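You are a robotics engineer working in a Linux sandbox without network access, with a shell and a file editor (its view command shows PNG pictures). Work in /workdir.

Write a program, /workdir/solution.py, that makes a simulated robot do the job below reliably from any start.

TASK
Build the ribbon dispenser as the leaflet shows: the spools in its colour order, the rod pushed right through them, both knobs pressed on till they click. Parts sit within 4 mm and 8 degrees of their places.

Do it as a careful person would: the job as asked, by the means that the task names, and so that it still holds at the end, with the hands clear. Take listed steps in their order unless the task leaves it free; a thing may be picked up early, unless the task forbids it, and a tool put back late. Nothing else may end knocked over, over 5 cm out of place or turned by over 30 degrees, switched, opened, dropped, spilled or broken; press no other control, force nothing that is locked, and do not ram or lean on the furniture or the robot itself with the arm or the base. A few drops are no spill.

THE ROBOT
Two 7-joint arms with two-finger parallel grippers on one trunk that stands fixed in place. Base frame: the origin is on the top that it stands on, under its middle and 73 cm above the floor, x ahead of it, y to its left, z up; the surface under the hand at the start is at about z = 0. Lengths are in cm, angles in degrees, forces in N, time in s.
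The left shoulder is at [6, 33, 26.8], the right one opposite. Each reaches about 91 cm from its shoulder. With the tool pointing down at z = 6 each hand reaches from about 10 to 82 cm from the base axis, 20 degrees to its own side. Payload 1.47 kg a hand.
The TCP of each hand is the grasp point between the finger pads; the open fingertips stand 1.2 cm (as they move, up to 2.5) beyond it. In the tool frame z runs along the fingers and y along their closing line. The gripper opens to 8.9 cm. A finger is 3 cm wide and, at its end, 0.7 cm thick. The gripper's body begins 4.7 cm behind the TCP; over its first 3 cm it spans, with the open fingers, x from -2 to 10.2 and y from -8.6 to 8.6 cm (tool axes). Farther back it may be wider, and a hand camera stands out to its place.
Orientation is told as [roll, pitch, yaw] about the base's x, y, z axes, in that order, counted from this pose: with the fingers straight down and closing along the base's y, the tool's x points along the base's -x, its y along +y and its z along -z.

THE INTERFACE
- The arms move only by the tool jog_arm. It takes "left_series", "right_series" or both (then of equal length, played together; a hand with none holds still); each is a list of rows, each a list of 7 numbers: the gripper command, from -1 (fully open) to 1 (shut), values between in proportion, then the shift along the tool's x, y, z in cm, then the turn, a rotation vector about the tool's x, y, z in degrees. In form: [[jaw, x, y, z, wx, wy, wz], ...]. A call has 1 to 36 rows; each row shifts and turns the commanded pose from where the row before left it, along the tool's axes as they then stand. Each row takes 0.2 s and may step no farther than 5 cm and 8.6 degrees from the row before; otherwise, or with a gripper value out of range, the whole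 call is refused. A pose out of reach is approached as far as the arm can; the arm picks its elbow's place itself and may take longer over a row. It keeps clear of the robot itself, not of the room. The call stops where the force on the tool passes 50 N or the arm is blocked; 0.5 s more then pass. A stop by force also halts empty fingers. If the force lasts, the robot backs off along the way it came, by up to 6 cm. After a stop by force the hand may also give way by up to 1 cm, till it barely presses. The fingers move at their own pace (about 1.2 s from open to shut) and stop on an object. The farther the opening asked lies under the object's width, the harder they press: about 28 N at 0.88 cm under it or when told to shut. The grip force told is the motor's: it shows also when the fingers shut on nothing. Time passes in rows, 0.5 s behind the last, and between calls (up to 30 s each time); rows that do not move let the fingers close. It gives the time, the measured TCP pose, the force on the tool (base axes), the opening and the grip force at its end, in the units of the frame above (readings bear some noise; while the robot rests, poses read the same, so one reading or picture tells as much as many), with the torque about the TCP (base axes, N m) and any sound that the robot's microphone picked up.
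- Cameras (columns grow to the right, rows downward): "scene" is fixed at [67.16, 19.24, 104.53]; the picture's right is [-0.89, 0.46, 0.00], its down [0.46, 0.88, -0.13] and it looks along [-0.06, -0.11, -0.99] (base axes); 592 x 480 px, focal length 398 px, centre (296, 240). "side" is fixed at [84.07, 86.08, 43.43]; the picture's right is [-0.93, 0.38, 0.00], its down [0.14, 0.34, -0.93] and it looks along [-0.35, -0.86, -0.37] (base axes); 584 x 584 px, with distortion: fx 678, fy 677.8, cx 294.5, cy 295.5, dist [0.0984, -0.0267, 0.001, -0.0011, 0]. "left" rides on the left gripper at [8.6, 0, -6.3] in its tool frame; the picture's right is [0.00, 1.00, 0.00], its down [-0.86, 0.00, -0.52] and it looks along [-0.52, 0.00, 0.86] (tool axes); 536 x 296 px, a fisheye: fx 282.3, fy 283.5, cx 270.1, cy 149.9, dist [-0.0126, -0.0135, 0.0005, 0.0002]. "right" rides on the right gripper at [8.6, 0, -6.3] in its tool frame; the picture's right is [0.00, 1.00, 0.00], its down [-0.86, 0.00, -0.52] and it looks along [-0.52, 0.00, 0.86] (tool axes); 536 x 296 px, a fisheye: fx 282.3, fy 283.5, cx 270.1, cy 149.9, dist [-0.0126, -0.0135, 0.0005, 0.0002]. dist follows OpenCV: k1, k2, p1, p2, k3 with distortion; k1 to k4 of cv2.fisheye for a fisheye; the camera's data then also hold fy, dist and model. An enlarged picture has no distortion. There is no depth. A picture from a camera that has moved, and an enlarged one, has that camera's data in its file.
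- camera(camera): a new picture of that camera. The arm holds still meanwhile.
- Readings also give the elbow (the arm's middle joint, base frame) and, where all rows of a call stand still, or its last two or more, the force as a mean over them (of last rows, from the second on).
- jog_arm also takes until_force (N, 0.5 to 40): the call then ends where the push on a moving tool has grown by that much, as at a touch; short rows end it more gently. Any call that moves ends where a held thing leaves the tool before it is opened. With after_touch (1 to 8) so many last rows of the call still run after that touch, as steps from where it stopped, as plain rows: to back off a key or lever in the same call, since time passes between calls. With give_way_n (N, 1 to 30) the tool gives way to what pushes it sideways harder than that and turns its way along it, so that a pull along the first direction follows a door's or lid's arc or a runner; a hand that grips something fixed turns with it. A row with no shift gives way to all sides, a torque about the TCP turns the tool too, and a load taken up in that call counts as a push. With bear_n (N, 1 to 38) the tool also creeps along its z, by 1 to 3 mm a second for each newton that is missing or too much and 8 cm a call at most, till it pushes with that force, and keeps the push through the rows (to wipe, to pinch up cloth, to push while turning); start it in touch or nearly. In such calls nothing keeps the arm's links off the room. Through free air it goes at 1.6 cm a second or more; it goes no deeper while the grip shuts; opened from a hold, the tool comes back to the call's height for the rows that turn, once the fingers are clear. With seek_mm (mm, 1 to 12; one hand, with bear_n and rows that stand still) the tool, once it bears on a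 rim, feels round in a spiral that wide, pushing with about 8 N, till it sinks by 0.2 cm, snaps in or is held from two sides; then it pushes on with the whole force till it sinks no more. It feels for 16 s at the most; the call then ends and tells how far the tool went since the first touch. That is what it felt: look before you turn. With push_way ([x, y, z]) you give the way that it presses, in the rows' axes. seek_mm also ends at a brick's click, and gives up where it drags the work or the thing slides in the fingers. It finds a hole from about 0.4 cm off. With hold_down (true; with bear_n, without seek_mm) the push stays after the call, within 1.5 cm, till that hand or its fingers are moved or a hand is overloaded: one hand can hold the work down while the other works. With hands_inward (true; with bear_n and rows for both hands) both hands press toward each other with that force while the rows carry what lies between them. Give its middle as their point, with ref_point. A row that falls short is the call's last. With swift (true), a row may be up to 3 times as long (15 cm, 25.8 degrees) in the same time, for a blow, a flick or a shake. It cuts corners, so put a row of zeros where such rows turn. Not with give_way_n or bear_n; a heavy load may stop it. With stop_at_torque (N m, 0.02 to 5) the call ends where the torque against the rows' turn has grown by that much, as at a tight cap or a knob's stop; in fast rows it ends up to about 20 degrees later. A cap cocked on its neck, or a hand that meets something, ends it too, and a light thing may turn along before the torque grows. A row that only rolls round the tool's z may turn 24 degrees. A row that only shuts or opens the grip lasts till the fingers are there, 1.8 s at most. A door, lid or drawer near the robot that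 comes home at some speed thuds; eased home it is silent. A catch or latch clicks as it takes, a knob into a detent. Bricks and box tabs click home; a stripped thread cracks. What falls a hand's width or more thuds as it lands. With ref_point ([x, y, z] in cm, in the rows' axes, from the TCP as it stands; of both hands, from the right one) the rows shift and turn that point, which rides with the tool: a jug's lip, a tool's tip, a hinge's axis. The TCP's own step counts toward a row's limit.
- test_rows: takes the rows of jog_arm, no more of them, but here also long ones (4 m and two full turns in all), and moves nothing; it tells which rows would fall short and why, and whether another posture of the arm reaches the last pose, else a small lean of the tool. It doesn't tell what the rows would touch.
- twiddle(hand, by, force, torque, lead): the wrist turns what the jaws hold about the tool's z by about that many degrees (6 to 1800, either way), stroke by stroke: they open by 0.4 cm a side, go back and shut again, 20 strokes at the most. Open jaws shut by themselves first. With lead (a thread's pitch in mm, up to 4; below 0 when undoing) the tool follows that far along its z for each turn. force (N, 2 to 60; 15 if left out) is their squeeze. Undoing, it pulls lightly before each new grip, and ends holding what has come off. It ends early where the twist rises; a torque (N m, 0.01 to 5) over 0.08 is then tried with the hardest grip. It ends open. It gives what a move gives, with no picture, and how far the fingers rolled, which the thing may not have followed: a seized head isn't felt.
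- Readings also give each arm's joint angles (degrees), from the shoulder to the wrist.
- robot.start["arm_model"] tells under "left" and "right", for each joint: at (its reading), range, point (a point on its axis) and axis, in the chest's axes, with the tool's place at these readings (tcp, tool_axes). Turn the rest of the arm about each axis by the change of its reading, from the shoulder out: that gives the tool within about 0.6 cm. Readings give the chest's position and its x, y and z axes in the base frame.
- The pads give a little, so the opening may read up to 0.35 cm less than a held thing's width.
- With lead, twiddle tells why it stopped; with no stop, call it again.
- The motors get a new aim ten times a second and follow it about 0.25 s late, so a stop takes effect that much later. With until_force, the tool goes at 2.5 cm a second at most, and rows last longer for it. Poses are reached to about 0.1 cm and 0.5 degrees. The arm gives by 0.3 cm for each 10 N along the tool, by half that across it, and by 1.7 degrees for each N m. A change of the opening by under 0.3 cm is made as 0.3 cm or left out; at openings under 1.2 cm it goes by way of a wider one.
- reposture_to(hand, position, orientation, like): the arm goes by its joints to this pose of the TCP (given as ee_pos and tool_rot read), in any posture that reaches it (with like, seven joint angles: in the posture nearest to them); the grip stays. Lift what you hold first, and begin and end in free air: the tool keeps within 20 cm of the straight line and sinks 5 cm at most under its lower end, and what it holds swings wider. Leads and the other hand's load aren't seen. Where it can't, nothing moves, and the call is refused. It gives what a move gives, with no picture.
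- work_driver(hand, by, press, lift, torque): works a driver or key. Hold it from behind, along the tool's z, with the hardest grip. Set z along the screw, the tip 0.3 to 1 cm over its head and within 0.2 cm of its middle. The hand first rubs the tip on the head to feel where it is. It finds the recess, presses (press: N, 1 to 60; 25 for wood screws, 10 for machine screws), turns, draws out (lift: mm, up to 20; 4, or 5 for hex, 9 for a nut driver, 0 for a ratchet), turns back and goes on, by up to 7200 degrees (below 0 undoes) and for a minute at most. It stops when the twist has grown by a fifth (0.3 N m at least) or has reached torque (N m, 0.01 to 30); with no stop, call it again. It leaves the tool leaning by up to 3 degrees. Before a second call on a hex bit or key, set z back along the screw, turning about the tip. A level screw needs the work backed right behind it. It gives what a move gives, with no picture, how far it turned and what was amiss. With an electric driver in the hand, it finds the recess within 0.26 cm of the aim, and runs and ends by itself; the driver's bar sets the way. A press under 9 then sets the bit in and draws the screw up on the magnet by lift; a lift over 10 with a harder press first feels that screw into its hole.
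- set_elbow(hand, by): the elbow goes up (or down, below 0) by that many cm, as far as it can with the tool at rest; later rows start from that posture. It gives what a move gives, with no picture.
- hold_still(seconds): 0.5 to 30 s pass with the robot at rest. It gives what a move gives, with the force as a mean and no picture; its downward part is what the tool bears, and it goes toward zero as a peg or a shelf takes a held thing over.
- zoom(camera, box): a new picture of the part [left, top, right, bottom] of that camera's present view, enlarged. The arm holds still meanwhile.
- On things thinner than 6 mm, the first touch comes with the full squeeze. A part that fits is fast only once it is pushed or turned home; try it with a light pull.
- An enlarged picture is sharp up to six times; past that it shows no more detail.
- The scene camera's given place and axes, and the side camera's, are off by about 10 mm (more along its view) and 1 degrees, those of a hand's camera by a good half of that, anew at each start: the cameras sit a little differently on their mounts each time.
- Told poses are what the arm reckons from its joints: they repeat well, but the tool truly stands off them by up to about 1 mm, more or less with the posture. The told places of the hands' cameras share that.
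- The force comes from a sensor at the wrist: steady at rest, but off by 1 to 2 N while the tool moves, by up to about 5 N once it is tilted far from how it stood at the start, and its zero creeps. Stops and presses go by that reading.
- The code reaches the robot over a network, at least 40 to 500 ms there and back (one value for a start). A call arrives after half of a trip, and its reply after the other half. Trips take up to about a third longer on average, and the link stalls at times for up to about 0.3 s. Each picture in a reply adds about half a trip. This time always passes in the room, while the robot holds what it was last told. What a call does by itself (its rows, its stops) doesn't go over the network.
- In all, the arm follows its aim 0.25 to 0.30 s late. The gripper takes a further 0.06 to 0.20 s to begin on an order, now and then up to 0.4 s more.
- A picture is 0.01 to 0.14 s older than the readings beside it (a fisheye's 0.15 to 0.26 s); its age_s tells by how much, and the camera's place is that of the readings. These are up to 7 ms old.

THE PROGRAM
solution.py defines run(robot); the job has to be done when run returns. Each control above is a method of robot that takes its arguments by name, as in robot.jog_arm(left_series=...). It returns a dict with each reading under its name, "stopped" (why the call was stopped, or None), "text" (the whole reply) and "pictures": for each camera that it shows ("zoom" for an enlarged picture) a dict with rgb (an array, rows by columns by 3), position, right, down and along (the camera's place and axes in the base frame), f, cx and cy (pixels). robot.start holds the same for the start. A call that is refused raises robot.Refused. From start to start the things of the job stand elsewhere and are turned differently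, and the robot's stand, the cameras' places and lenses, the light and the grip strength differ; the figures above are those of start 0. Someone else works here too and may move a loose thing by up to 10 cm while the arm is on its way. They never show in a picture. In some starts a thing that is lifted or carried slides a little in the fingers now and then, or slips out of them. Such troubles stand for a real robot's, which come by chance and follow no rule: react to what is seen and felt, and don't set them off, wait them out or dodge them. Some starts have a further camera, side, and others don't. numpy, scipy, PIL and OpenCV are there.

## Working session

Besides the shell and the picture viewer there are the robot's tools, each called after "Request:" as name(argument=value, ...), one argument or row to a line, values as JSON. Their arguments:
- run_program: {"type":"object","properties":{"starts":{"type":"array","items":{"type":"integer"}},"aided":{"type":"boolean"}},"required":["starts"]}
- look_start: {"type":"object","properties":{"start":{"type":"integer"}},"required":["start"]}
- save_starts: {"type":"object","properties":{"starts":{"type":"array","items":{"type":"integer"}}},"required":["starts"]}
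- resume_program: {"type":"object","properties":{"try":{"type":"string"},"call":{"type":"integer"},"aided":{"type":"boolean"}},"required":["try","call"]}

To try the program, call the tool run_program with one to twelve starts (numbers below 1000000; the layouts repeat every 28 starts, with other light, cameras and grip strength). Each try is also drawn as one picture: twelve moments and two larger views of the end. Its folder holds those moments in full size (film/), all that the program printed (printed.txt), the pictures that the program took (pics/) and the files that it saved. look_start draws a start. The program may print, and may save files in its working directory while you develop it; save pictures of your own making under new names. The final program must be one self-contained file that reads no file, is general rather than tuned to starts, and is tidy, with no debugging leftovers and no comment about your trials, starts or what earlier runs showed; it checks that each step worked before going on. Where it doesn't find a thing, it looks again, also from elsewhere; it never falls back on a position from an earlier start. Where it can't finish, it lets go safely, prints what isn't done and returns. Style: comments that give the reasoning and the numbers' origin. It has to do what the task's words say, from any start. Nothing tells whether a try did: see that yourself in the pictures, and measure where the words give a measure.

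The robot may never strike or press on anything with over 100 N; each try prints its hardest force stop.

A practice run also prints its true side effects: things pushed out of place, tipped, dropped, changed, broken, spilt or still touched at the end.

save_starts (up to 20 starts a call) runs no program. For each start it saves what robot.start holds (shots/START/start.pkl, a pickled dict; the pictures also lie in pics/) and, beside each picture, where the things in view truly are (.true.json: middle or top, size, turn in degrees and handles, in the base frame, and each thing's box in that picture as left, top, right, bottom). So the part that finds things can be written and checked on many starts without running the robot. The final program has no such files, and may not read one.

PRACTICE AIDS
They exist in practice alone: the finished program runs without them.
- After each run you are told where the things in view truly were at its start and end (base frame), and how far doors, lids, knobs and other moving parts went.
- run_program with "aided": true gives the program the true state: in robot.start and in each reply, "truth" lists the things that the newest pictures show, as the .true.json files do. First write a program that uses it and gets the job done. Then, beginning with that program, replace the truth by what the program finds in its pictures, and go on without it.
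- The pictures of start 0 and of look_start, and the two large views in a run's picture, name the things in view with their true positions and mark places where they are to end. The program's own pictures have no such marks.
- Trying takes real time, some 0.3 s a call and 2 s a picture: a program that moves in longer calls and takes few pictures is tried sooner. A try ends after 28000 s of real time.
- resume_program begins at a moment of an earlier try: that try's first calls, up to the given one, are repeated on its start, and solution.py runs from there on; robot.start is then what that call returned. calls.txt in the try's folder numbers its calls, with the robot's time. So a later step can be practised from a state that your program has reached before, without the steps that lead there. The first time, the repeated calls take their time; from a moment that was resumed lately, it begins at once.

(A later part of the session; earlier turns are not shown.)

```bash
cd /workdir; cat src/a_geom.py src/b_shape.py src/c_kit.py
```

```text
import contextlib
import dataclasses
import functools
import itertools
import re

import cv2
import numpy as np
from numpy.linalg import inv as inverse
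from scipy.optimize import least_squares, linear_sum_assignment
from scipy.spatial.transform import Rotation

X, Y, Z = np.eye(3)


# --------------------------------------------------------------------------------------------------
# Poses: 4 x 4 matrices, lengths in cm, angles in degrees
# --------------------------------------------------------------------------------------------------

def pose(point=(0, 0, 0), axes=np.eye(3)):
    frame = np.eye(4)
    frame[:3, :3], frame[:3, 3] = axes, point
    return frame


def shift(x=0.0, y=0.0, z=0.0):
    return pose((x, y, z))


def turn(axis, degrees=1.0):
    return pose(axes=Rotation.from_rotvec(np.multiply(axis, degrees), degrees=True).as_matrix())


def apply(frame, points):
    return np.asarray(points, float) @ frame[:3, :3].T + frame[:3, 3]


def nudge(step):
    """The pose for three shifts and a rotation vector."""
    return pose(step[:3]) @ turn(step[3:])


def difference(a, b):
    """The six numbers that nudge a into b, in a's axes."""
    step = inverse(a) @ b
    return np.r_[step[:3, 3], Rotation.from_matrix(step[:3, :3]).as_rotvec(degrees=True)]


def apart(a, b):
    """Distance and angle between two poses."""
    step = difference(a, b)
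    return np.linalg.norm(step[:3]), np.linalg.norm(step[3:])


def unit(vectors):
    return vectors / (np.linalg.norm(vectors, axis=-1, keepdims=True) + 1e-12)


def angle_between(a, b):
    return np.degrees(np.arccos(np.clip(unit(a) @ unit(b), -1, 1)))


def swing(a, b):
    """The shortest turn from the direction a to b."""
    return turn(unit(np.cross(a, b) + 1e-9), angle_between(a, b))


def heading(vector):
    return np.degrees(np.arctan2(vector[1], vector[0]))


def grid(xs, ys, zs):
    return np.stack(np.meshgrid(xs, ys, zs, indexing="ij"), axis=-1).reshape(-1, 3).astype(float)


def spread(reach, step):
    """Steps from -reach to reach, with 0 among them."""
    return np.arange(-int(reach / step + 1e-6), int(reach / step + 1e-6) + 1) * step


def surroundings(points, margin):
    return (points + grid(*[(-margin, margin)] * 3)[:, None]).reshape(-1, 3)


def some_of(values, count):
    return values[np.linspace(0, len(values) - 1, min(len(values), count)).astype(int)]
# --------------------------------------------------------------------------------------------------
# Shapes: the edges that a camera can see of a thing, and the solids that hide edges or stand in the way
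# --------------------------------------------------------------------------------------------------

class Solid:
    """A box along its thing's axes or, with an axis (0, 1, 2), the cylinder that fills that box."""

    def __init__(self, low, high, axis=None):
        self.centre, self.half = np.add(low, high) / 2, np.abs(np.subtract(high, low)) / 2
        self.axis, self.across = axis, [i for i in range(3) if i != axis]

    def distance(self, points):
        offset = points - self.centre
        excess = np.abs(offset) - self.half
        if self.axis is not None:
            radial = np.linalg.norm(offset[:, self.across], axis=1) - self.half[self.across[0]]
            excess = np.c_[excess[:, self.axis], radial]
        return np.linalg.norm(np.maximum(excess, 0), axis=1) + np.minimum(excess.max(1), 0)

    def hides(self, points, eye):
        """Which rays from the points to the eye cross the solid, shrunk so that its own edges stay in sight."""
        start, ray, half = points - self.centre, eye - points + 1e-9, self.half - 0.02
        planes = np.stack([(-half - start) / ray, (half - start) / ray])
        enter, leave = np.maximum(planes.min(0).max(1), 0), np.minimum(planes.max(0).min(1), 1)
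        if self.axis is not None:
            start, ray = start[:, self.across], ray[:, self.across]
            a, b, c = (ray ** 2).sum(1), (start * ray).sum(1), (start ** 2).sum(1) - half[self.across[0]] ** 2
            root = np.sqrt(np.maximum(b * b - a * c, 0))
            enter, leave = np.maximum(enter, (-b - root) / a), np.minimum(leave, (-b + root) / a)
        return leave > enter

    def skin(self, spacing):
        """Points on the surface."""
        steps = [np.linspace(-1, 1, int(np.ceil(2 * half / spacing)) + 1) for half in self.half]
        points = grid(*steps)
        points = points[np.abs(points).max(1) > 0.999]
        if self.axis is not None:
            square = points[:, self.across]
            points[:, self.across] = unit(square) * np.abs(square).max(1, keepdims=True)
        return self.centre + points * self.half


class Shape:
    """Edges as points with tangents, round bodies whose outline depends on the eye, solids and colours."""

    def __init__(self, spacing=0.4, most=100):
        self.spacing, self.most = spacing, most  # of the points on an edge
        self.sharp, self.rounds, self.solids = [], [], []
        self.paint, self.painted = None, np.zeros((0, 3))

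    def _stations(self, length):
        count = np.clip(round(length / self.spacing), 2, self.most)
        return (np.arange(count)[:, None] + 0.5) / count

    def _line(self, start, end):
        span = np.subtract(end, start)
        points = start + self._stations(np.linalg.norm(span)) * span
        return points, np.tile(unit(span), (len(points), 1))

    def lines(self, *corners):
        self.sharp += [self._line(start, end) for start, end in zip(corners, corners[1:])]

    def rectangle(self, x0, x1, y0, y1, z):
        self.lines((x0, y0, z), (x1, y0, z), (x1, y1, z), (x0, y1, z), (x0, y0, z))

    def circle(self, centre, axis, radius, sweep=360):
        """A circle about Y or Z, or its part from +X on (about Y: over the top). Small ones are sampled densely."""
        other = np.abs(np.cross(axis, X))
        angle = self._stations(np.radians(sweep) * max(radius, 0.9)) * np.radians(sweep)
        self.sharp.append((centre + radius * (np.cos(angle) * X + np.sin(angle) * other),
                           np.cos(angle) * other - np.sin(angle) * X))

    def round(self, start, end, radius, end_radius=None):
        """The outline of a cylinder or a cone."""
        self.rounds.append((start, end, radius, radius if end_radius is None else end_radius))

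    def solid(self, low, high, axis=None):
        self.solids.append(Solid(low, high, axis))
        return self

    def block(self, low, high):
        """A solid with the outline of its top."""
        self.rectangle(low[0], high[0], low[1], high[1], high[2])
        return self.solid(low, high)

    def include(self, other, offset):
        self.sharp += [(points + offset, tangents) for points, tangents in other.sharp]
        self.rounds += [(start + offset, end + offset, *radii) for start, end, *radii in other.rounds]
        for solid in other.solids:
            self.solid(solid.centre - solid.half + offset, solid.centre + solid.half + offset, solid.axis)

    def edges(self, eye):
        found = list(self.sharp)
        for start, end, radius, end_radius in self.rounds:
            axis, length = unit(end - start), np.linalg.norm(end - start)
            along = (eye - start) @ axis
            out = eye - start - along * axis
            ratio = (radius + (end_radius - radius) * along / length) / np.linalg.norm(out)
            for side in (-1, 1) if abs(ratio) < 1 else ():
                normal = ratio * unit(out) + side * np.sqrt(1 - ratio ** 2) * np.cross(axis, unit(out))
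                found.append(self._line(start + radius * normal, end + end_radius * normal))
        return [np.vstack(column) for column in zip(*found)]

    def skin(self):
        return np.vstack([solid.skin(np.clip(np.median(solid.half) / 3.5, 0.4, 1.2)) for solid in self.solids])

    def bounds(self):
        return Solid(np.min([solid.centre - solid.half for solid in self.solids], axis=0),
                     np.max([solid.centre + solid.half for solid in self.solids], axis=0))


class Thing:
    """A shape at a pose."""

    def __init__(self, shape, frame):
        self.shape, self.frame = shape, frame

    @property
    def point(self):
        return self.frame[:3, 3]

    def distances(self, points):
        local = apply(inverse(self.frame), points)
        return np.min([solid.distance(local) for solid in self.shape.solids], axis=0)

    def distance(self, points, upto=2.0):
        """How near the nearest of the points comes, if nearer than upto."""
        bounds = self.shape.bounds
        near = points[(np.abs(apply(inverse(self.frame), points) - bounds.centre) < bounds.half + upto).all(1)]
        return min(upto, self.distances(near).min()) if len(near) else upto

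    def hides(self, points, eye):
        back = inverse(self.frame)
        local, eye = apply(back, points), apply(back, eye)
        hidden = self.shape.bounds.hides(local, eye)
        if hidden.any():
            hidden[hidden] = np.any([solid.hides(local[hidden], eye) for solid in self.shape.solids], axis=0)
        return hidden
# --------------------------------------------------------------------------------------------------
# The kit. Its sizes are measured on the parts; where anything stands is always found in pictures.
# --------------------------------------------------------------------------------------------------

BASE_HEIGHT = 2.2     # the base's top over the mat
MAT_HEIGHT = 1.1      # the mat's top over the table
POCKET_PITCH = 2.36
SLOT_Y = 12.8         # the end plates' slots, from the middle of the row
AXLE_Z = 1.5          # the spools' bores and the plates' holes over the top of the base, or of a rack
PIN_X, PIN_Y, PIN_TOP = 5.2, 10.5, 2.2
COLLAR = 0.3          # the bar rests on a collar round each pin
ROD_LENGTH = 27.9     # from the handle to the tip


def base_shape():
    """Origin on top, in the middle of the pockets; x towards the pins, y from red to black."""
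    shape = Shape(0.4)
    shape.rectangle(-3.6, 6.4, -14.5, 14.5, 0)
    pockets = [((i - 4.5) * POCKET_PITCH, 0.975) for i in range(10)] + [(-SLOT_Y, 0.315), (SLOT_Y, 0.315)]
    for (y, half), (chamfer, z) in itertools.product(pockets, ((0, -0.125), (0.122, 0))):
        shape.rectangle(-2.14 - chamfer, 2.14 + chamfer, y - half - chamfer, y + half + chamfer, z)
    shape.solid((-3.6, -14.5, -BASE_HEIGHT), (6.4, 14.5, -0.11))
    for side in (-1, 1):
        foot = np.array([PIN_X, side * PIN_Y, 0])
        shape.circle(foot + COLLAR * Z, Z, 0.7)
        shape.circle(foot + PIN_TOP * Z, Z, 0.25)
        shape.round(foot + COLLAR * Z, foot + (PIN_TOP - 0.35) * Z, 0.345)
        shape.solid(foot - (0.7, 0.7, 0), foot + (0.7, 0.7, COLLAR), 2)
        shape.solid(foot - (0.3, 0.3, 0), foot + (0.3, 0.3, PIN_TOP), 2)
        for x in (-4.5, 4.0):  # the cleats that hold the base's corners
            shape.solid((x, side * 12.3, -BASE_HEIGHT), (x + 3.4, side * 15.5, -1.2))
    shape.paint, shape.painted = "walnut", grid((-2.9, 3.3, 5.5), (-13.5, -7, 0, 7, 13.5), (0,))
    return shape


def spool_shape():
    """Origin in the middle, y along the bore."""
    shape = Shape(0.25)
    for side in (-1, 1):
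        for y, radius in ((0.9, 2.495), (0.9, 2.09), (0.9, 1.195), (0.9, 0.78), (0.765, 2.495), (0.765, 2.31)):
            shape.circle(side * y * Y, Y, radius)
        shape.solid((-2.5, side * 0.765, -2.5), (2.5, side * 0.9, 2.5), 1)
    shape.round(-0.765 * Y, 0.765 * Y, 2.31)
    shape.solid((-2.31, -0.8, -2.31), (2.31, 0.8, 2.31), 1)
    shape.painted = np.vstack([apply(turn(Y, spin), [(2.31, -0.35, 0), (2.31, 0, 0), (2.31, 0.35, 0),
                                                     (1.65, -0.9, 0), (1.65, 0.9, 0)]) for spin in range(0, 360, 15)])
    return shape


def plate_shape():
    """Origin in the hole, y through it, z from the tenon to the round top."""
    shape = Shape(0.2)
    for y in (-0.3, 0.3):
        shape.circle(y * Y, Y, 0.55)
        shape.circle(y * Y + 0.5 * Z, Y, 2.8, 180)
        shape.lines(*[(x, y, z) for x, z in ((2.8, 0.5), (2.8, -1.5), (2.0, -1.5), (2.0, -3.0),
                                             (-2.0, -3.0), (-2.0, -1.5), (-2.8, -1.5), (-2.8, 0.5))])
    shape.solid((-2.8, -0.3, -2.3), (2.8, 0.3, 3.3), 1)
    shape.solid((-2.8, -0.3, -1.5), (2.8, 0.3, 0.5))
    shape.solid((-2.0, -0.3, -3.0), (2.0, 0.3, 0))
    shape.paint, shape.painted = "beech", grid((-1.4, 1.4), (-0.3, 0.3), (-0.7, 0.8, 2.2))
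    return shape


def rod_shape():
    """Origin where the shaft leaves the handle, y from the tip to the handle."""
    shape = Shape(0.15, most=40)
    shape.circle(0.1 * Y, Y, 0.86)
    shape.circle(2.45 * Y, Y, 0.74)
    shape.round(0 * Y, 2.2 * Y, 0.89)
    shape.round(0 * Y, (0.6 - ROD_LENGTH) * Y, 0.37)
    shape.round((0.6 - ROD_LENGTH) * Y, -ROD_LENGTH * Y, 0.37, 0.13)
    shape.solid((-0.87, 0.03, -0.87), (0.87, 2.3, 0.87), 1)
    shape.solid((-0.36, 0.6 - ROD_LENGTH, -0.36), (0.36, 0, 0.36), 1)
    shape.paint, shape.painted = "red", np.vstack([apply(turn(Y, spin), grid((0.89,), (0.6, 1.2, 1.8), (0,)))
                                                   for spin in range(0, 360, 30)])
    return shape


def rod_tip_shape():
    """The rod's last 3 cm, origin at the tip. The shaft mirrors the room in stripes, so the cone counts more."""
    shape = Shape(0.03, most=20)
    shape.circle(0 * Y, Y, 0.13)
    shape.round(0 * Y, 0.6 * Y, 0.13, 0.37)
    shape.round(0.6 * Y, 3 * Y, 0.37)
    return shape.solid((-0.14, 0.03, -0.14), (0.14, 3, 0.14), 1)


def bar_shape():
    """Origin in the middle, y along the bar, z along its holes."""
    shape = Shape(0.15, most=30)
    for z in (-0.5, 0.5):
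        shape.rectangle(-0.795, 0.795, -11.98, 11.98, z)
        for side in (-1, 1):
            shape.circle(side * PIN_Y * Y + z * Z, Z, 0.4)
    shape.solid((-0.8, -11.98, -0.5), (0.8, 11.98, 0.5))
    shape.paint, shape.painted = "beech", np.vstack([grid((0,), range(-9, 10, 3), (-0.5, 0.5)),
                                                     grid((-0.8, 0.8), range(-9, 10, 6), (0,))])
    return shape


def knob_shape():
    """Origin in the mouth of its bore, z towards its dome."""
    shape = Shape(0.1)
    for z, radius in ((0, 0.38), (0, 0.9), (1.4, 0.9)):
        shape.circle(z * Z, Z, radius)
    shape.round(0 * Z, 1.4 * Z, 0.9)
    shape.round(1.4 * Z, 1.66 * Z, 0.9, 0.35)
    shape.solid((-0.9, -0.9, 0), (0.9, 0.9, 1.4), 2)
    shape.solid((-0.45, -0.45, 1.3), (0.45, 0.45, 1.65), 2)
    shape.paint, shape.painted = "red", np.vstack([apply(turn(Z, spin), [(0.9, 0, 0.7), (0.4, 0, 1.65)])
                                                   for spin in range(0, 360, 45)])
    return shape


BASE, SPOOL, PLATE, ROD, ROD_TIP, BAR, KNOB = (make() for make in (
    base_shape, spool_shape, plate_shape, rod_shape, rod_tip_shape, bar_shape, knob_shape))

# In the base's axes, as its cleats are fixed to the mat.
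MAT = Shape().block((-8.0, -38.7, -BASE_HEIGHT - MAT_HEIGHT), (22.5, 38.7, -BASE_HEIGHT))
TABLE = Shape().block((-200, -200, -20), (200, 200, -BASE_HEIGHT - MAT_HEIGHT))
# To both sides lies other people's work, with things as tall as the leaflet.
UNCHARTED = Shape().solid((-60, -200, -4), (28, -53, 24)).solid((-60, 53, -4), (28, 200, 24))


class Holder:
    """Blocks of beech on the mat that hold parts ready in their slots. It is looked for as a whole, with the parts."""

    def __init__(self, blocks, part, slots, bare, sweep=180):
        self.shape, self.filled, self.part, self.slots = Shape(0.15), Shape(), part, slots
        self.sweep = sweep  # the turn after which it looks the same again
        for low, high in blocks:
            self.shape.block(low, high)
        for shape, offset in [(self.shape, 0 * Z), *[(part, slot) for slot in slots]]:
            self.filled.include(shape, offset)
        self.filled.paint, self.filled.painted = "beech", bare


RACK = Holder([((-2.9, -10.5, 0), (2.9, 10.5, 1.4))], SPOOL, grid([0], spread(8.4, 4.2), [1.4 + AXLE_Z]),
              grid((-2.4, 2.4), (-10.1, -6.3, -2.1, 2.1, 6.3, 10.1), [1.4]))
PLATE_STAND = Holder([((-2.95, -6, 0), (2.95, 6, 2))], PLATE, grid([0], (-3, 3), [2 + AXLE_Z]),
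                     grid((-2.2, 2.2), (-5.3, -1.5, 1.5, 5.3), [2]))
ROD_RESTS = Holder([((x, y - 0.6, 0), (x + 0.85, y + 0.6, 2.3)) for x in (-1.3, 0.45) for y in (-7.85, 7.85)], ROD,
                   grid([0], [13.9], [2]), grid((-0.9, 0.9), (-7.85, 7.85), [2.3]), sweep=360)


def leaflet_shape():
    """An A3 board, origin in its middle, x out of its face, z to its title: its outline and its three dark drawings."""
    shape = Shape(0.5)
    for outline in (((-21, -14.85), (21, -14.85), (21, 14.85), (-21, 14.85), (-21, -14.85)),
                    ((1.0, -7.3), (18.7, -7.3), (18.7, -13.4), (1.0, -13.4), (1.0, -7.3)),
                    ((-20.2, 6.7), (-11.7, 4.9), (-10.7, 7.1), (-19.2, 8.75), (-20.2, 6.7)),
                    ((-16.7, -7.9), (-18.2, -10.9), (-4.1, -13.9), (-2.9, -11.3))):
        shape.lines(*[(0, y, z) for y, z in outline])
    return shape.solid((-0.5, -21, -14.85), (0, 21, 14.85))


LEAFLET = leaflet_shape()
LEAFLET_INK = np.array([(0, y, z) for y, z in (
    (2.5, -9), (6, -12), (10, -9), (14, -12), (17.5, -9), (-16, -9.5), (-12, -10.5), (-8, -11), (-5, -12),
    (-18, 7.3), (-13, 6.3), (5, 7.5), (15.5, 7.5), (-5, 7.5))])
LEAFLET_PAPER = np.array([(0, y, z) for y, z in (
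    (-19, -13.3), (-14.5, -13.6), (-0.8, -12.5), (-0.8, -8.5), (-6, -6.8), (-19.5, -6.5), (12, -5), (18, -5.5),
    (-15, 10.5), (-18, 4.2), (-8.7, 8.5), (1, 9.3), (12, 9.3), (-14, 2), (-5, 2), (4, 2), (14, 2), (20, -13.5))])
LEAFLET_SPOOLS = [(0, 3.4 + 1.44 * place, -9.55) for place in range(10)]  # in its drawing from above
# The board leans back by 30 degrees on a flat foot, with a rib between the two.
LEAFLET_FOOT = Shape().block((-20, -21, -0.3), (0, 21, 0.2)).solid((-18, -0.5, 0), (-7, 0.5, 12))
LEAFLET_TO_FOOT = shift(z=-14.85) @ turn(Y, 30)
```

```bash
cd /workdir; cat src/e_hand.py src/f_plan.py
```

```text
# --------------------------------------------------------------------------------------------------
# One arm with its gripper and its camera
# --------------------------------------------------------------------------------------------------

FULL_OPENING = 8.9
TOOL_AT_ZERO = np.diag([-1.0, 1.0, -1.0])             # the tool's axes where its angles read zero
FINGERS_DOWN = pose(axes=np.diag([1.0, -1.0, -1.0]))  # the camera on the +x side, the fingers closing along y


class Mishap(Exception):
    """A step didn't go as planned; it may be tried again."""


class Lost(Exception):
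    """The job can't be finished."""


def fingertip(opening):
    """How far the fingertips stand beyond the TCP: they swing on 5.5 cm links, from 1.2 cm (open) to 2.5."""
    return np.sqrt(5.5 ** 2 - (opening / 2 - 0.9) ** 2) - 3.0


@functools.cache
def gripper_shape(opening):
    shape, half, tip = Shape(), opening / 2, fingertip(opening)
    for side in (-1, 1):
        shape.solid((-1.5, side * half, tip - 4.0), (1.5, side * (half + 0.7), tip))            # finger
        shape.solid((-0.9, side * half, tip - 4.0), (0.9, side * (half + 1.25), tip - 0.9))     # its backing
        shape.solid((-1.5, side * half, tip - 6.0), (1.5, side * (half + 3.0), tip - 3.6))      # knuckle
        shape.solid((-1.5, side * 2.0, -9.5), (1.5, side * (6.4 + half / 2), tip - 5.9))        # links
    shape.solid((-2.0, -5.2, -7.7), (2.0, 5.2, -4.7))                                           # palm
    shape.solid((-3.8, -5.2, -16.0), (3.8, 5.2, -7.7))                                          # body
    shape.solid((-6.0, -2.0, -12.5), (-3.8, 2.0, -8.0))                                         # box on its back
    shape.solid((7.0, -1.4, -9.0), (10.6, 1.4, -5.2))                                           # camera
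    return shape


@functools.cache
def finger_screen(opening):
    """The fingers as they hide things from the hand's camera, a little larger than they are."""
    shape, half, tip = Shape(), opening / 2, fingertip(opening)
    for side in (-1, 1):
        shape.solid((-1.7, side * half, -5), (1.7, side * (half + 1.0), tip + 0.2))
        shape.solid((-1.3, side * half, -5), (1.3, side * (half + 1.5), tip - 0.7))
    return shape


class Hand:
    def __init__(self, robot, side):
        self.robot, self.side = robot, side
        self.opening, self.grey, self.clicks, self.bumps = FULL_OPENING, (0, 0), 0, 0
        self.load = None  # what it holds, posed in the tool's axes
        self.base = None  # the base's pose as this arm reckons it: the two differ by a mm or so
        self.read(robot.start)
        self.aim = self.tool
        self.lens = robot.camera(camera=side)["pictures"][side]
        self.mount = self.told_mount = inverse(self.tool) @ told_camera(self.lens)

        self.model = model = {name: np.array(robot.start["arm_model"][side][name])
                              for name in ("at", "point", "axis", "tcp", "tool_axes")}
        self.chest = pose(robot.start["chest position"], np.transpose(robot.start["chest axes"]))
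        shoulder, elbow, wrist = model["point"][[1, 3, 5]]
        self.shoulder = apply(self.chest, shoulder)
        self.upper_arm, self.forearm = np.linalg.norm(elbow - shoulder), np.linalg.norm(wrist - elbow)
        self.elbow_offset = np.linalg.norm(np.cross(elbow - shoulder, model["axis"][2]))
        self.hand_length = abs((model["tcp"] - wrist) @ model["axis"][6])
        self.wrist_offset = np.linalg.norm(np.cross(model["tcp"] - wrist, model["axis"][6]))
        self.roll_sense = -np.sign((model["tcp"] - wrist) @ model["axis"][6])

    def read(self, reply):
        reading = {name[len(self.side) + 1:]: value for name, value in reply.items() if name.startswith(self.side)}
        axes = Rotation.from_euler("xyz", reading["tool_rot"], degrees=True).as_matrix() @ TOOL_AT_ZERO
        self.tool = pose(reading["ee_pos"], axes)
        self.width, self.force = reading["width"], np.array(reading["contact_force"])
        self.joints, self.elbow = np.array(reading["joint angles"]), np.array(reading["elbow"])
        self.clicks += bool(re.search(r"heard:.*(snap|click)", reply["text"]))

    @property
    def holding(self):
        """Told to go 1 cm under a part's width, empty fingers get there."""
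        return self.width > self.opening + 0.4

    # ---- The arm's geometry

    def bearing(self, tool):
        return heading(tool[:3, 3] - self.shoulder)

    def lean_and_roll(self, tool):
        """The tool's lean off the vertical as a rotation vector, and its roll from the middle of the wrist's range."""
        lean = unit(np.cross(-Z, tool[:3, 2])) * angle_between(-Z, tool[:3, 2])
        return lean, (heading((turn(-lean) @ tool)[:3, 0]) - self.bearing(tool) + 180) % 360 - 180

    def posture(self, tool, swivel=0):
        """The arm's spine from the shoulder to the gripper, with the elbow swung that far out of its highest place.

        None where the elbow would be folded up or stretched straight.
        """
        down = tool[:3, 2]
        top = tool[:3, 3] - self.hand_length * down
        along = top - self.shoulder
        for _ in range(3):  # the wrist stands off the tool's axis on the side that the forearm comes from
            wrist = top - self.wrist_offset * unit(along - (along @ down) * down)
            span, line = np.linalg.norm(wrist - self.shoulder), unit(wrist - self.shoulder)
            part = (span ** 2 + self.upper_arm ** 2 - self.forearm ** 2) / (2 * span)
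            bend = (np.cos(np.radians(swivel)) * unit(Z - line[2] * line)
                    + np.sin(np.radians(swivel)) * unit(line[0] * Y - line[1] * X))
            elbow = self.shoulder + part * line + np.sqrt(max(self.upper_arm ** 2 - part ** 2, 0)) * bend
            along = wrist - elbow
        if not 17 < span < self.upper_arm + self.forearm - 1.0:
            return None
        upper = unit(elbow - self.shoulder)
        crank = elbow + self.elbow_offset * unit((line @ upper) * upper - line)  # the upper arm's axis ends here
        return np.array([self.shoulder, crank, elbow, wrist, top, tool[:3, 3] - 16 * down])

    def swivel(self):
        """How far the elbow now stands out of its highest place."""
        spines = {swivel: self.posture(self.tool, swivel) for swivel in range(-90, 91, 5)}
        return min(spines, key=lambda swivel: abs(swivel) if spines[swivel] is None
                   else np.linalg.norm(spines[swivel][2] - self.elbow))

    def lean_back(self, spine):
        """How far the upper arm stands out behind the shoulder, where a wall may be."""
        return (self.shoulder - spine[1]) @ unit((spine[3] - self.shoulder) * (1, 1, 0))

    def keeps_off_wall(self, tool, limit=11):
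        spine = self.posture(tool)
        return spine is not None and self.lean_back(spine) < limit

    def reaches(self, tool):
        """Whether it gets there with the wrist neither straight nor flipped, and 20 degrees off its last stop."""
        if not self.keeps_off_wall(tool):
            return False
        elbow, wrist, top = self.posture(tool)[2:5]
        return (angle_between(wrist - elbow, tool[:3, 2]) > 32 and angle_between(top - wrist, tool[:3, 0]) < 155
                and unit(top - wrist) @ (unit(wrist - self.shoulder) + Z) > -0.3)

    def raised(self, tool, height):
        """The pose lifted to that height at least, and drawn in or out where it lies too far or too near."""
        tool, out = shift(z=max(height - tool[2, 3], 0)) @ tool, unit((tool[:3, 3] - self.shoulder) * (1, 1, 0))
        return next(filter(self.keeps_off_wall, (pose(step * out) @ tool for step in sorted(spread(20, 1), key=abs))), tool)

    def reckon(self, joints):
        """The elbow's place and the tool's pose at these joint angles."""
        frames = [self.chest]
        for point, axis, angle in zip(self.model["point"], self.model["axis"], joints - self.model["at"]):
            frames.append(frames[-1] @ pose(point) @ turn(unit(axis), angle) @ pose(-point))
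        return apply(frames[3], self.model["point"][3]), frames[-1] @ pose(self.model["tcp"], self.model["tool_axes"].T)

    def between(self, start, end, step):
        """Poses from start to end, rolling the way round that stays within the wrist's range."""
        (lean0, roll0), (lean1, roll1) = self.lean_and_roll(start), self.lean_and_roll(end)
        near_stop = np.sign(self.roll_sense * self.joints[6])  # at half a turn, only the joint tells which side
        roll0, roll1 = (roll + 360 * near_stop if roll * near_stop < -165 and abs(self.joints[6]) > 120 else roll
                        for roll in (roll0, roll1))
        first = np.r_[start[:3, 3], lean0, roll0 + self.bearing(start)]
        change = np.r_[end[:3, 3], lean1, roll1 + self.bearing(end)] - first
        turning = np.linalg.norm(change[3:6]) + abs(change[6])
        count = int(np.ceil(max(np.linalg.norm(change[:3]) / step, turning / min(8, 6 * step), 1)))
        states = first + np.arange(1, count + 1)[:, None] / count * change
        return [pose(state[:3]) @ turn(state[3:6]) @ turn(Z, state[6]) @ FINGERS_DOWN for state in states]

    # ---- Moving

    def jog(self, steps, **options):
        jaw = float(np.clip(1 - 2 * self.opening / FULL_OPENING, -1, 1))
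        rows = [[jaw, *map(float, step)] for step in steps]
        for first in range(0, len(rows), 36):
            reply = self.robot.jog_arm(**{self.side + "_series": rows[first:first + 36]}, **options)
            self.read(reply)
            if reply["stopped"]:
                break
        # Rows count from the commanded pose, round which the tool scatters by 0.4 mm. So that pose is reckoned
        # from the rows and only drawn towards the reading, unless a stop has set it anew.
        self.aim = functools.reduce(np.matmul, map(nudge, steps), self.aim)
        distance, angle = apart(self.aim, self.tool)
        share = 1 if reply["stopped"] or distance > 0.25 or angle > 1 else 0.35
        self.aim = self.aim @ nudge(share * difference(self.aim, self.tool))
        return reply

    def path(self, targets, step):
        poses = [self.aim]
        for target in targets:
            poses += self.between(poses[-1], target, step)
        return poses

    def steps_to(self, targets, step):
        poses = self.path(targets, step)
        return [difference(a, b) for a, b in zip(poses, poses[1:])]

    def move(self, *targets, step=3.0):
        """Through free air, step cm to a row."""
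        reply = self.jog(self.steps_to(targets, step))
        if not reply["stopped"] and apart(self.tool, targets[-1])[0] > 0.25:  # it began bent by a push
            reply = self.jog(self.steps_to(targets[-1:], step))
        distance, angle = apart(self.tool, targets[-1])
        self.bumps += bool(reply["stopped"] and not self.load)
        if reply["stopped"] or distance > 1 or angle > 3 or np.linalg.norm(self.force) > 18:
            trouble = Lost if self.bumps > 2 else Mishap  # something unseen stands in the way
            raise trouble(f"the {self.side} arm fell short: {reply['stopped'] or 'held back or out of reach'}")

    def settle(self, target, lever):
        """Goes by the readings till points as far as lever from the TCP are within 0.8 mm sideways.

        The joints stick in small steps and then jump, so each new try takes a run-up.
        """
        self.move(target, step=1.0)
        for _ in range(4):
            if np.hypot(np.linalg.norm((self.tool - target)[:2, 3]), lever * np.radians(apart(self.tool, target)[1])) < 0.08:
                break
            self.move(shift(0.06, 0.06, 0.6) @ target @ turn(Z, 1.5), target, step=0.3)

    def feel(self, *targets, force, step=0.3):
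        """Towards the targets; True if the push grew by force on the way. Short steps keep the overshoot small."""
        stopped = self.jog(self.steps_to(targets, step), until_force=force)["stopped"]
        if stopped and "force" not in stopped:
            raise Mishap(f"the {self.side} arm fell short: {stopped}")
        return bool(stopped)

    def press(self, force, floor):
        """From a light touch: pushes down up to the force, the TCP's height floor or a click, and eases off.

        The arm gives mostly in its shoulder, by 0.4 mm a newton. Aimed straight down it would therefore also
        shove outward and drag the loose mat; so it aims round the shoulder and yields to what pushes sideways.
        """
        rest, clicks, aim = self.force, self.clicks, self.tool[:3, 3]
        out = self.tool[:3, 3] - self.shoulder
        way = np.r_[out[:2] * out[2] / (out[:2] @ out[:2]), -1]
        for _ in range(14):
            push = self.force - rest
            if push[2] > force - 1 or self.tool[2, 3] < floor or self.clicks > clicks:
                break
            step = way * np.clip(0.04 * (force - push[2]), 0.08, 0.12 + force / 250) + np.r_[0.015 * push[:2], 0]
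            aim = aim + step
            if self.jog([np.r_[step @ self.tool[:3, :3], 0, 0, 0]])["stopped"]:
                return
            log('   press', self.tool[:3, 3], self.force)
        self.jog([np.r_[(self.tool[:3, 3] - aim) @ self.tool[:3, :3] / 2, 0, 0, 0]] * 2)
        log('   eased', self.tool[:3, 3], self.force)
        self.aim = self.tool

    def reposture(self, miss):
        """With the tool at rest, to the posture near by that brings miss(joints, elbow) nearest to zero."""
        def misses(joints):
            elbow, tool = self.reckon(joints)
            return np.r_[difference(self.tool, tool), miss(joints, elbow)]

        angles = Rotation.from_matrix(self.tool[:3, :3] @ TOOL_AT_ZERO).as_euler("xyz", degrees=True)
        before = self.joints
        self.read(self.robot.reposture_to(hand=self.side, position=self.tool[:3, 3].tolist(), orientation=angles.tolist(),
                                          like=least_squares(misses, self.joints).x.tolist()))
        self.aim = self.tool
        log('  repostured', self.side, before, self.joints, self.elbow)

    def swing_elbow(self, swivel):
        """In short stages, since the joints' straight way leads the tool astray."""
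        now = self.swivel()
        if abs(swivel - now) > 5 and self.posture(self.tool) is not None:
            stages = np.linspace(now, swivel, int(abs(swivel - now) / 21) + 2)[1:]
            for spine in [self.posture(self.tool, stage) for stage in stages]:
                if spine is not None:
                    self.reposture(lambda joints, elbow: 0.2 * (elbow - spine[2]))

    def untwist(self):
        """Takes the roll out of the upper arm, in stages as well; not where that would lean it back."""
        spine = self.posture(self.tool)
        if abs(self.joints[2]) > 20 and spine is not None and self.lean_back(spine) < 7:
            for roll in np.linspace(self.joints[2], 0, int(abs(self.joints[2]) / 28) + 2)[1:]:
                self.reposture(lambda joints, elbow: 0.05 * (joints[2] - roll))

    def set_opening(self, opening):
        self.opening = opening
        self.jog(np.zeros((3, 6)))

    # ---- Looking

    def look(self, points=None):
        """The camera's whole view, or an enlarged one round the points."""
        self.read(self.robot.hold_still(seconds=0.5))  # a picture is up to 0.26 s older than its readings
        if points is None:
            picture = self.robot.camera(camera=self.side)["pictures"][self.side]
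        else:
            local = apply(inverse(self.tool @ self.mount), points)
            local[:, 2] = np.maximum(local[:, 2], 0.1)
            box = square_round(lens_pixels(self.lens, local), self.lens)
            picture = self.robot.zoom(camera=self.side, box=box)["pictures"]["zoom"]
        # The camera's axes are told more finely than the tool's angles.
        self.tool = pose(self.tool[:3, 3], (told_camera(picture) @ inverse(self.told_mount))[:3, :3])
        fingers = Thing(finger_screen(round(self.width, 1)), self.tool)
        return View(picture, self.tool @ self.mount, self.tool, [fingers], self.grey)


def square_round(pixels, picture):
    """A square box within the picture round those pixels that it holds, for six times enlargement at most."""
    size = np.array(picture["rgb"].shape[1::-1])
    pixels = np.clip(pixels, 0, size)
    half = np.clip(np.ptp(pixels, axis=0).max() / 2 + 4, size.max() / 12, size.min() / 2)
    middle = np.clip((pixels.min(0) + pixels.max(0)) / 2, half, size - half)
    return [int(value) for value in (*(middle - half), *(middle + half))]
# --------------------------------------------------------------------------------------------------
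# The kinds of part: how each may lie, and how it can be held
# --------------------------------------------------------------------------------------------------

@dataclasses.dataclass(eq=False)
class Grasp:
    tool: np.ndarray  # in the part's axes
    width: float
    cost: float


@dataclasses.dataclass(eq=False)
class Kind:
    shape: Shape
    flips: list        # half turns that leave the part as it was
    spin_axis: object  # the axis about which it is round, if any
    rests: list        # how it may lie on a flat top
    leanings: list     # how it may lie against something
    grasps: list
    hover: float       # how far over its place it hangs for the last look: just clear of what it goes in or on
    caught: float      # from this height down, its place holds it from all sides


def across(point, width, lean, beside, below, cost=0.0):
    """From above, closing along the part's x and leaning towards +y; with the camera to the -y and the +y side.

    The corners of the 3 cm pads reach by beside to the -y side of the point, and by below under it.
    """
    tip = np.add(point, (0, 1.5 * np.cos(np.radians(lean)) - beside, 1.5 * np.sin(np.radians(lean)) - below))
    tool = pose(tip) @ turn(X, -lean) @ shift(z=fingertip(width))
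    return [Grasp(tool @ turn(Z, side) @ FINGERS_DOWN, width, cost) for side in (-90, 90)]


def grasps(point, width, *ways):
    return [grasp for way in ways for grasp in across(point, width, *way)]


def lengthwise(point, length, depth):
    """For a part that lies on its -y side: from straight above, closing along its z."""
    return [Grasp(pose(point) @ turn(Y, 90) @ grasp.tool, length, 3) for grasp in across(0 * Z, length, 90, depth, 1.5)]


def half_turns(*axes):
    return [np.eye(4)] + [turn(axis, 180) for axis in axes]


def all_round(height, tilts, step, sweep=360, spins=(0,)):
    return [turn(Z, yaw) @ shift(z=height) @ turn(X, tilt) @ turn(Y, spin)
            for tilt in tilts for spin in spins for yaw in np.arange(0, sweep, step)]


# Spools stand 0.56 cm apart, too near for a finger, so they go in by their rims. The pads end short of the
# neighbour, 1.46 cm aside, and of the base, 1.5 cm below. Leaning grasps reach farther. Those that end within the
# part's own thickness take it off a flat top after a fall: to stand it up or, from straight above, to lay it elsewhere.
SPOOLS = Kind(
    SPOOL, half_turns(Z), Y, all_round(0.9, [90], 360) + all_round(2.5, [0], 10, 180), all_round(2.2, range(15, 90, 15), 15),
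    grasps((0, 0, 0), 5.0, (0, 1.1, 0.85), (15, 1.15, 1.2), (30, 1.2, 1.25), (42, 1.2, 1.25, 1), (42, 2.0, 1.0),
           (55, 2.0, 1.0), (32, 0.7, 1.25, 2), (42, 0.7, 1.25, 4), (65, 0.6, 1.4, 1), (90, 0.65, 1.5), (90, 0, 1.5, 3)),
    hover=1.6, caught=0.6)
# Plates stand as near to the spools, so they too are held by their edges.
PLATES = Kind(
    PLATE, half_turns(Z), None, all_round(0.3, [90], 10) + all_round(3.5, [0], 10, 180),
    all_round(1.5, (45, 70), 15, spins=range(0, 360, 30)),
    grasps((0, 0, 0), 5.6, (0, 0.9, 1.1), (20, 1.2, 1.25), (35, 1.6, 1.25), (32, 0.12, 1.3, 2), (42, 0.12, 1.3, 4),
           (90, 0.12, 1.5)) + lengthwise((0, 0, 0.15), 6.3, 0.12), hover=2.0, caught=0.9)
# The pads stay 0.4 cm behind the handle's face, so that it can go right up to the plate.
RODS = Kind(
    ROD, half_turns(), Y, all_round(0.9, [1.1], 1.5), all_round(2, (-10, -5, 5, 10), 1.5),
    grasps((0, 1.9, 0), 1.8, (0, 1.5, 1.15), (0, 1.5, 0.65, 1)), hover=1.0, caught=0.4)
# The bar is held off its middle, so that the camera looks down on one of its holes.
BARS = Kind(
    BAR, half_turns(X, Y, Z), None, all_round(0.5, [0], 2, 180) + all_round(0.8, [0], 2, 180, [90]),
    all_round(1.5, (6, 12), 2, spins=(0, 90)), grasps((0, 3.5, 0), 1.6, (0, 1.5, 0.3))[1:], hover=2.4, caught=1.2)
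KNOBS = Kind(
    KNOB, half_turns(), Z, [pose()] + all_round(0.9, [90], 15) + all_round(1.7, [180], 360), all_round(1, (40, 140), 30),
    grasps((0, 0, 0.7), 1.8, (0, 1.5, 0.45), (32, 0.7, 1.05, 2), (42, 0.7, 1.2, 4), (90, 0.65, 1.5))[1:]
    + lengthwise((0, 0, 0.85), 1.7, 0.65), hover=1.4, caught=0.52)


class Part(Thing):
    """Its frame is None while it is held or lost.

    In the base's axes are its seat, its home, where it first lay, and the side from which its seat is best seen.
    """

    def __init__(self, kind, name, seat, open_side, paint=None):
        super().__init__(kind.shape, None)
        self.kind, self.name, self.seat, self.open_side, self.home = kind, name, seat, open_side, None
        self.paint, self.done = paint or kind.shape.paint, False

    def alike(self, frame):
        """The poses that leave the part looking the same as in this one."""
        frames, axis = [frame @ flip for flip in self.kind.flips], self.kind.spin_axis
        if axis is None:
            return frames
        if axis is Y:  # count the spins from the one that has z on top
            frames = [frame @ turn(Y, np.degrees(np.arctan2(frame[2, 0], frame[2, 2]))) for frame in frames]
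        return [frame @ turn(axis, spin) for frame in frames for spin in range(0, 360, 5 if axis is Y else 15)]

    def nearest_alike(self, frame, other):
        """Of the poses alike to frame, the one that is turned least from the other."""
        frames, axis = [frame @ flip for flip in self.kind.flips], self.kind.spin_axis
        if axis is not None:
            frames = [pose(frame[:3, 3]) @ swing(other[:3, :3] @ axis, frame[:3, :3] @ axis) @ pose(axes=other[:3, :3])
                      for frame in frames]
        return min(frames, key=lambda frame: apart(frame, other)[1])

    def off(self, frame, goal):
        """How far any of its painted points lies beside its place at the goal, and how far over it."""
        offsets = apply(frame, self.shape.painted) - apply(self.nearest_alike(goal, frame), self.shape.painted)
        return np.linalg.norm(offsets[:, :2], axis=1).max(), offsets[:, 2].max()


def parts_in_order(colours):
    """The leaflet's steps: the spools one after the other, the end plates, the rod, the guide bar, the knobs."""
    ends = ((-1, "first"), (1, "second"))
    return [*[Part(SPOOLS, f"{colour} spool", shift(0, (place - 4.5) * POCKET_PITCH, AXLE_Z), Y, colour)
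              for place, colour in enumerate(colours)],
            *[Part(PLATES, f"{name} end plate", shift(0, end * SLOT_Y, AXLE_Z), end * Y) for end, name in ends],
            Part(RODS, "rod", shift(0, SLOT_Y + 0.3, AXLE_Z), -Y),
            Part(BARS, "guide bar", shift(PIN_X, 0, COLLAR + 0.5), X),
            *[Part(KNOBS, f"{name} knob", shift(PIN_X, end * PIN_Y, COLLAR + 1), X) for end, name in ends]]
```

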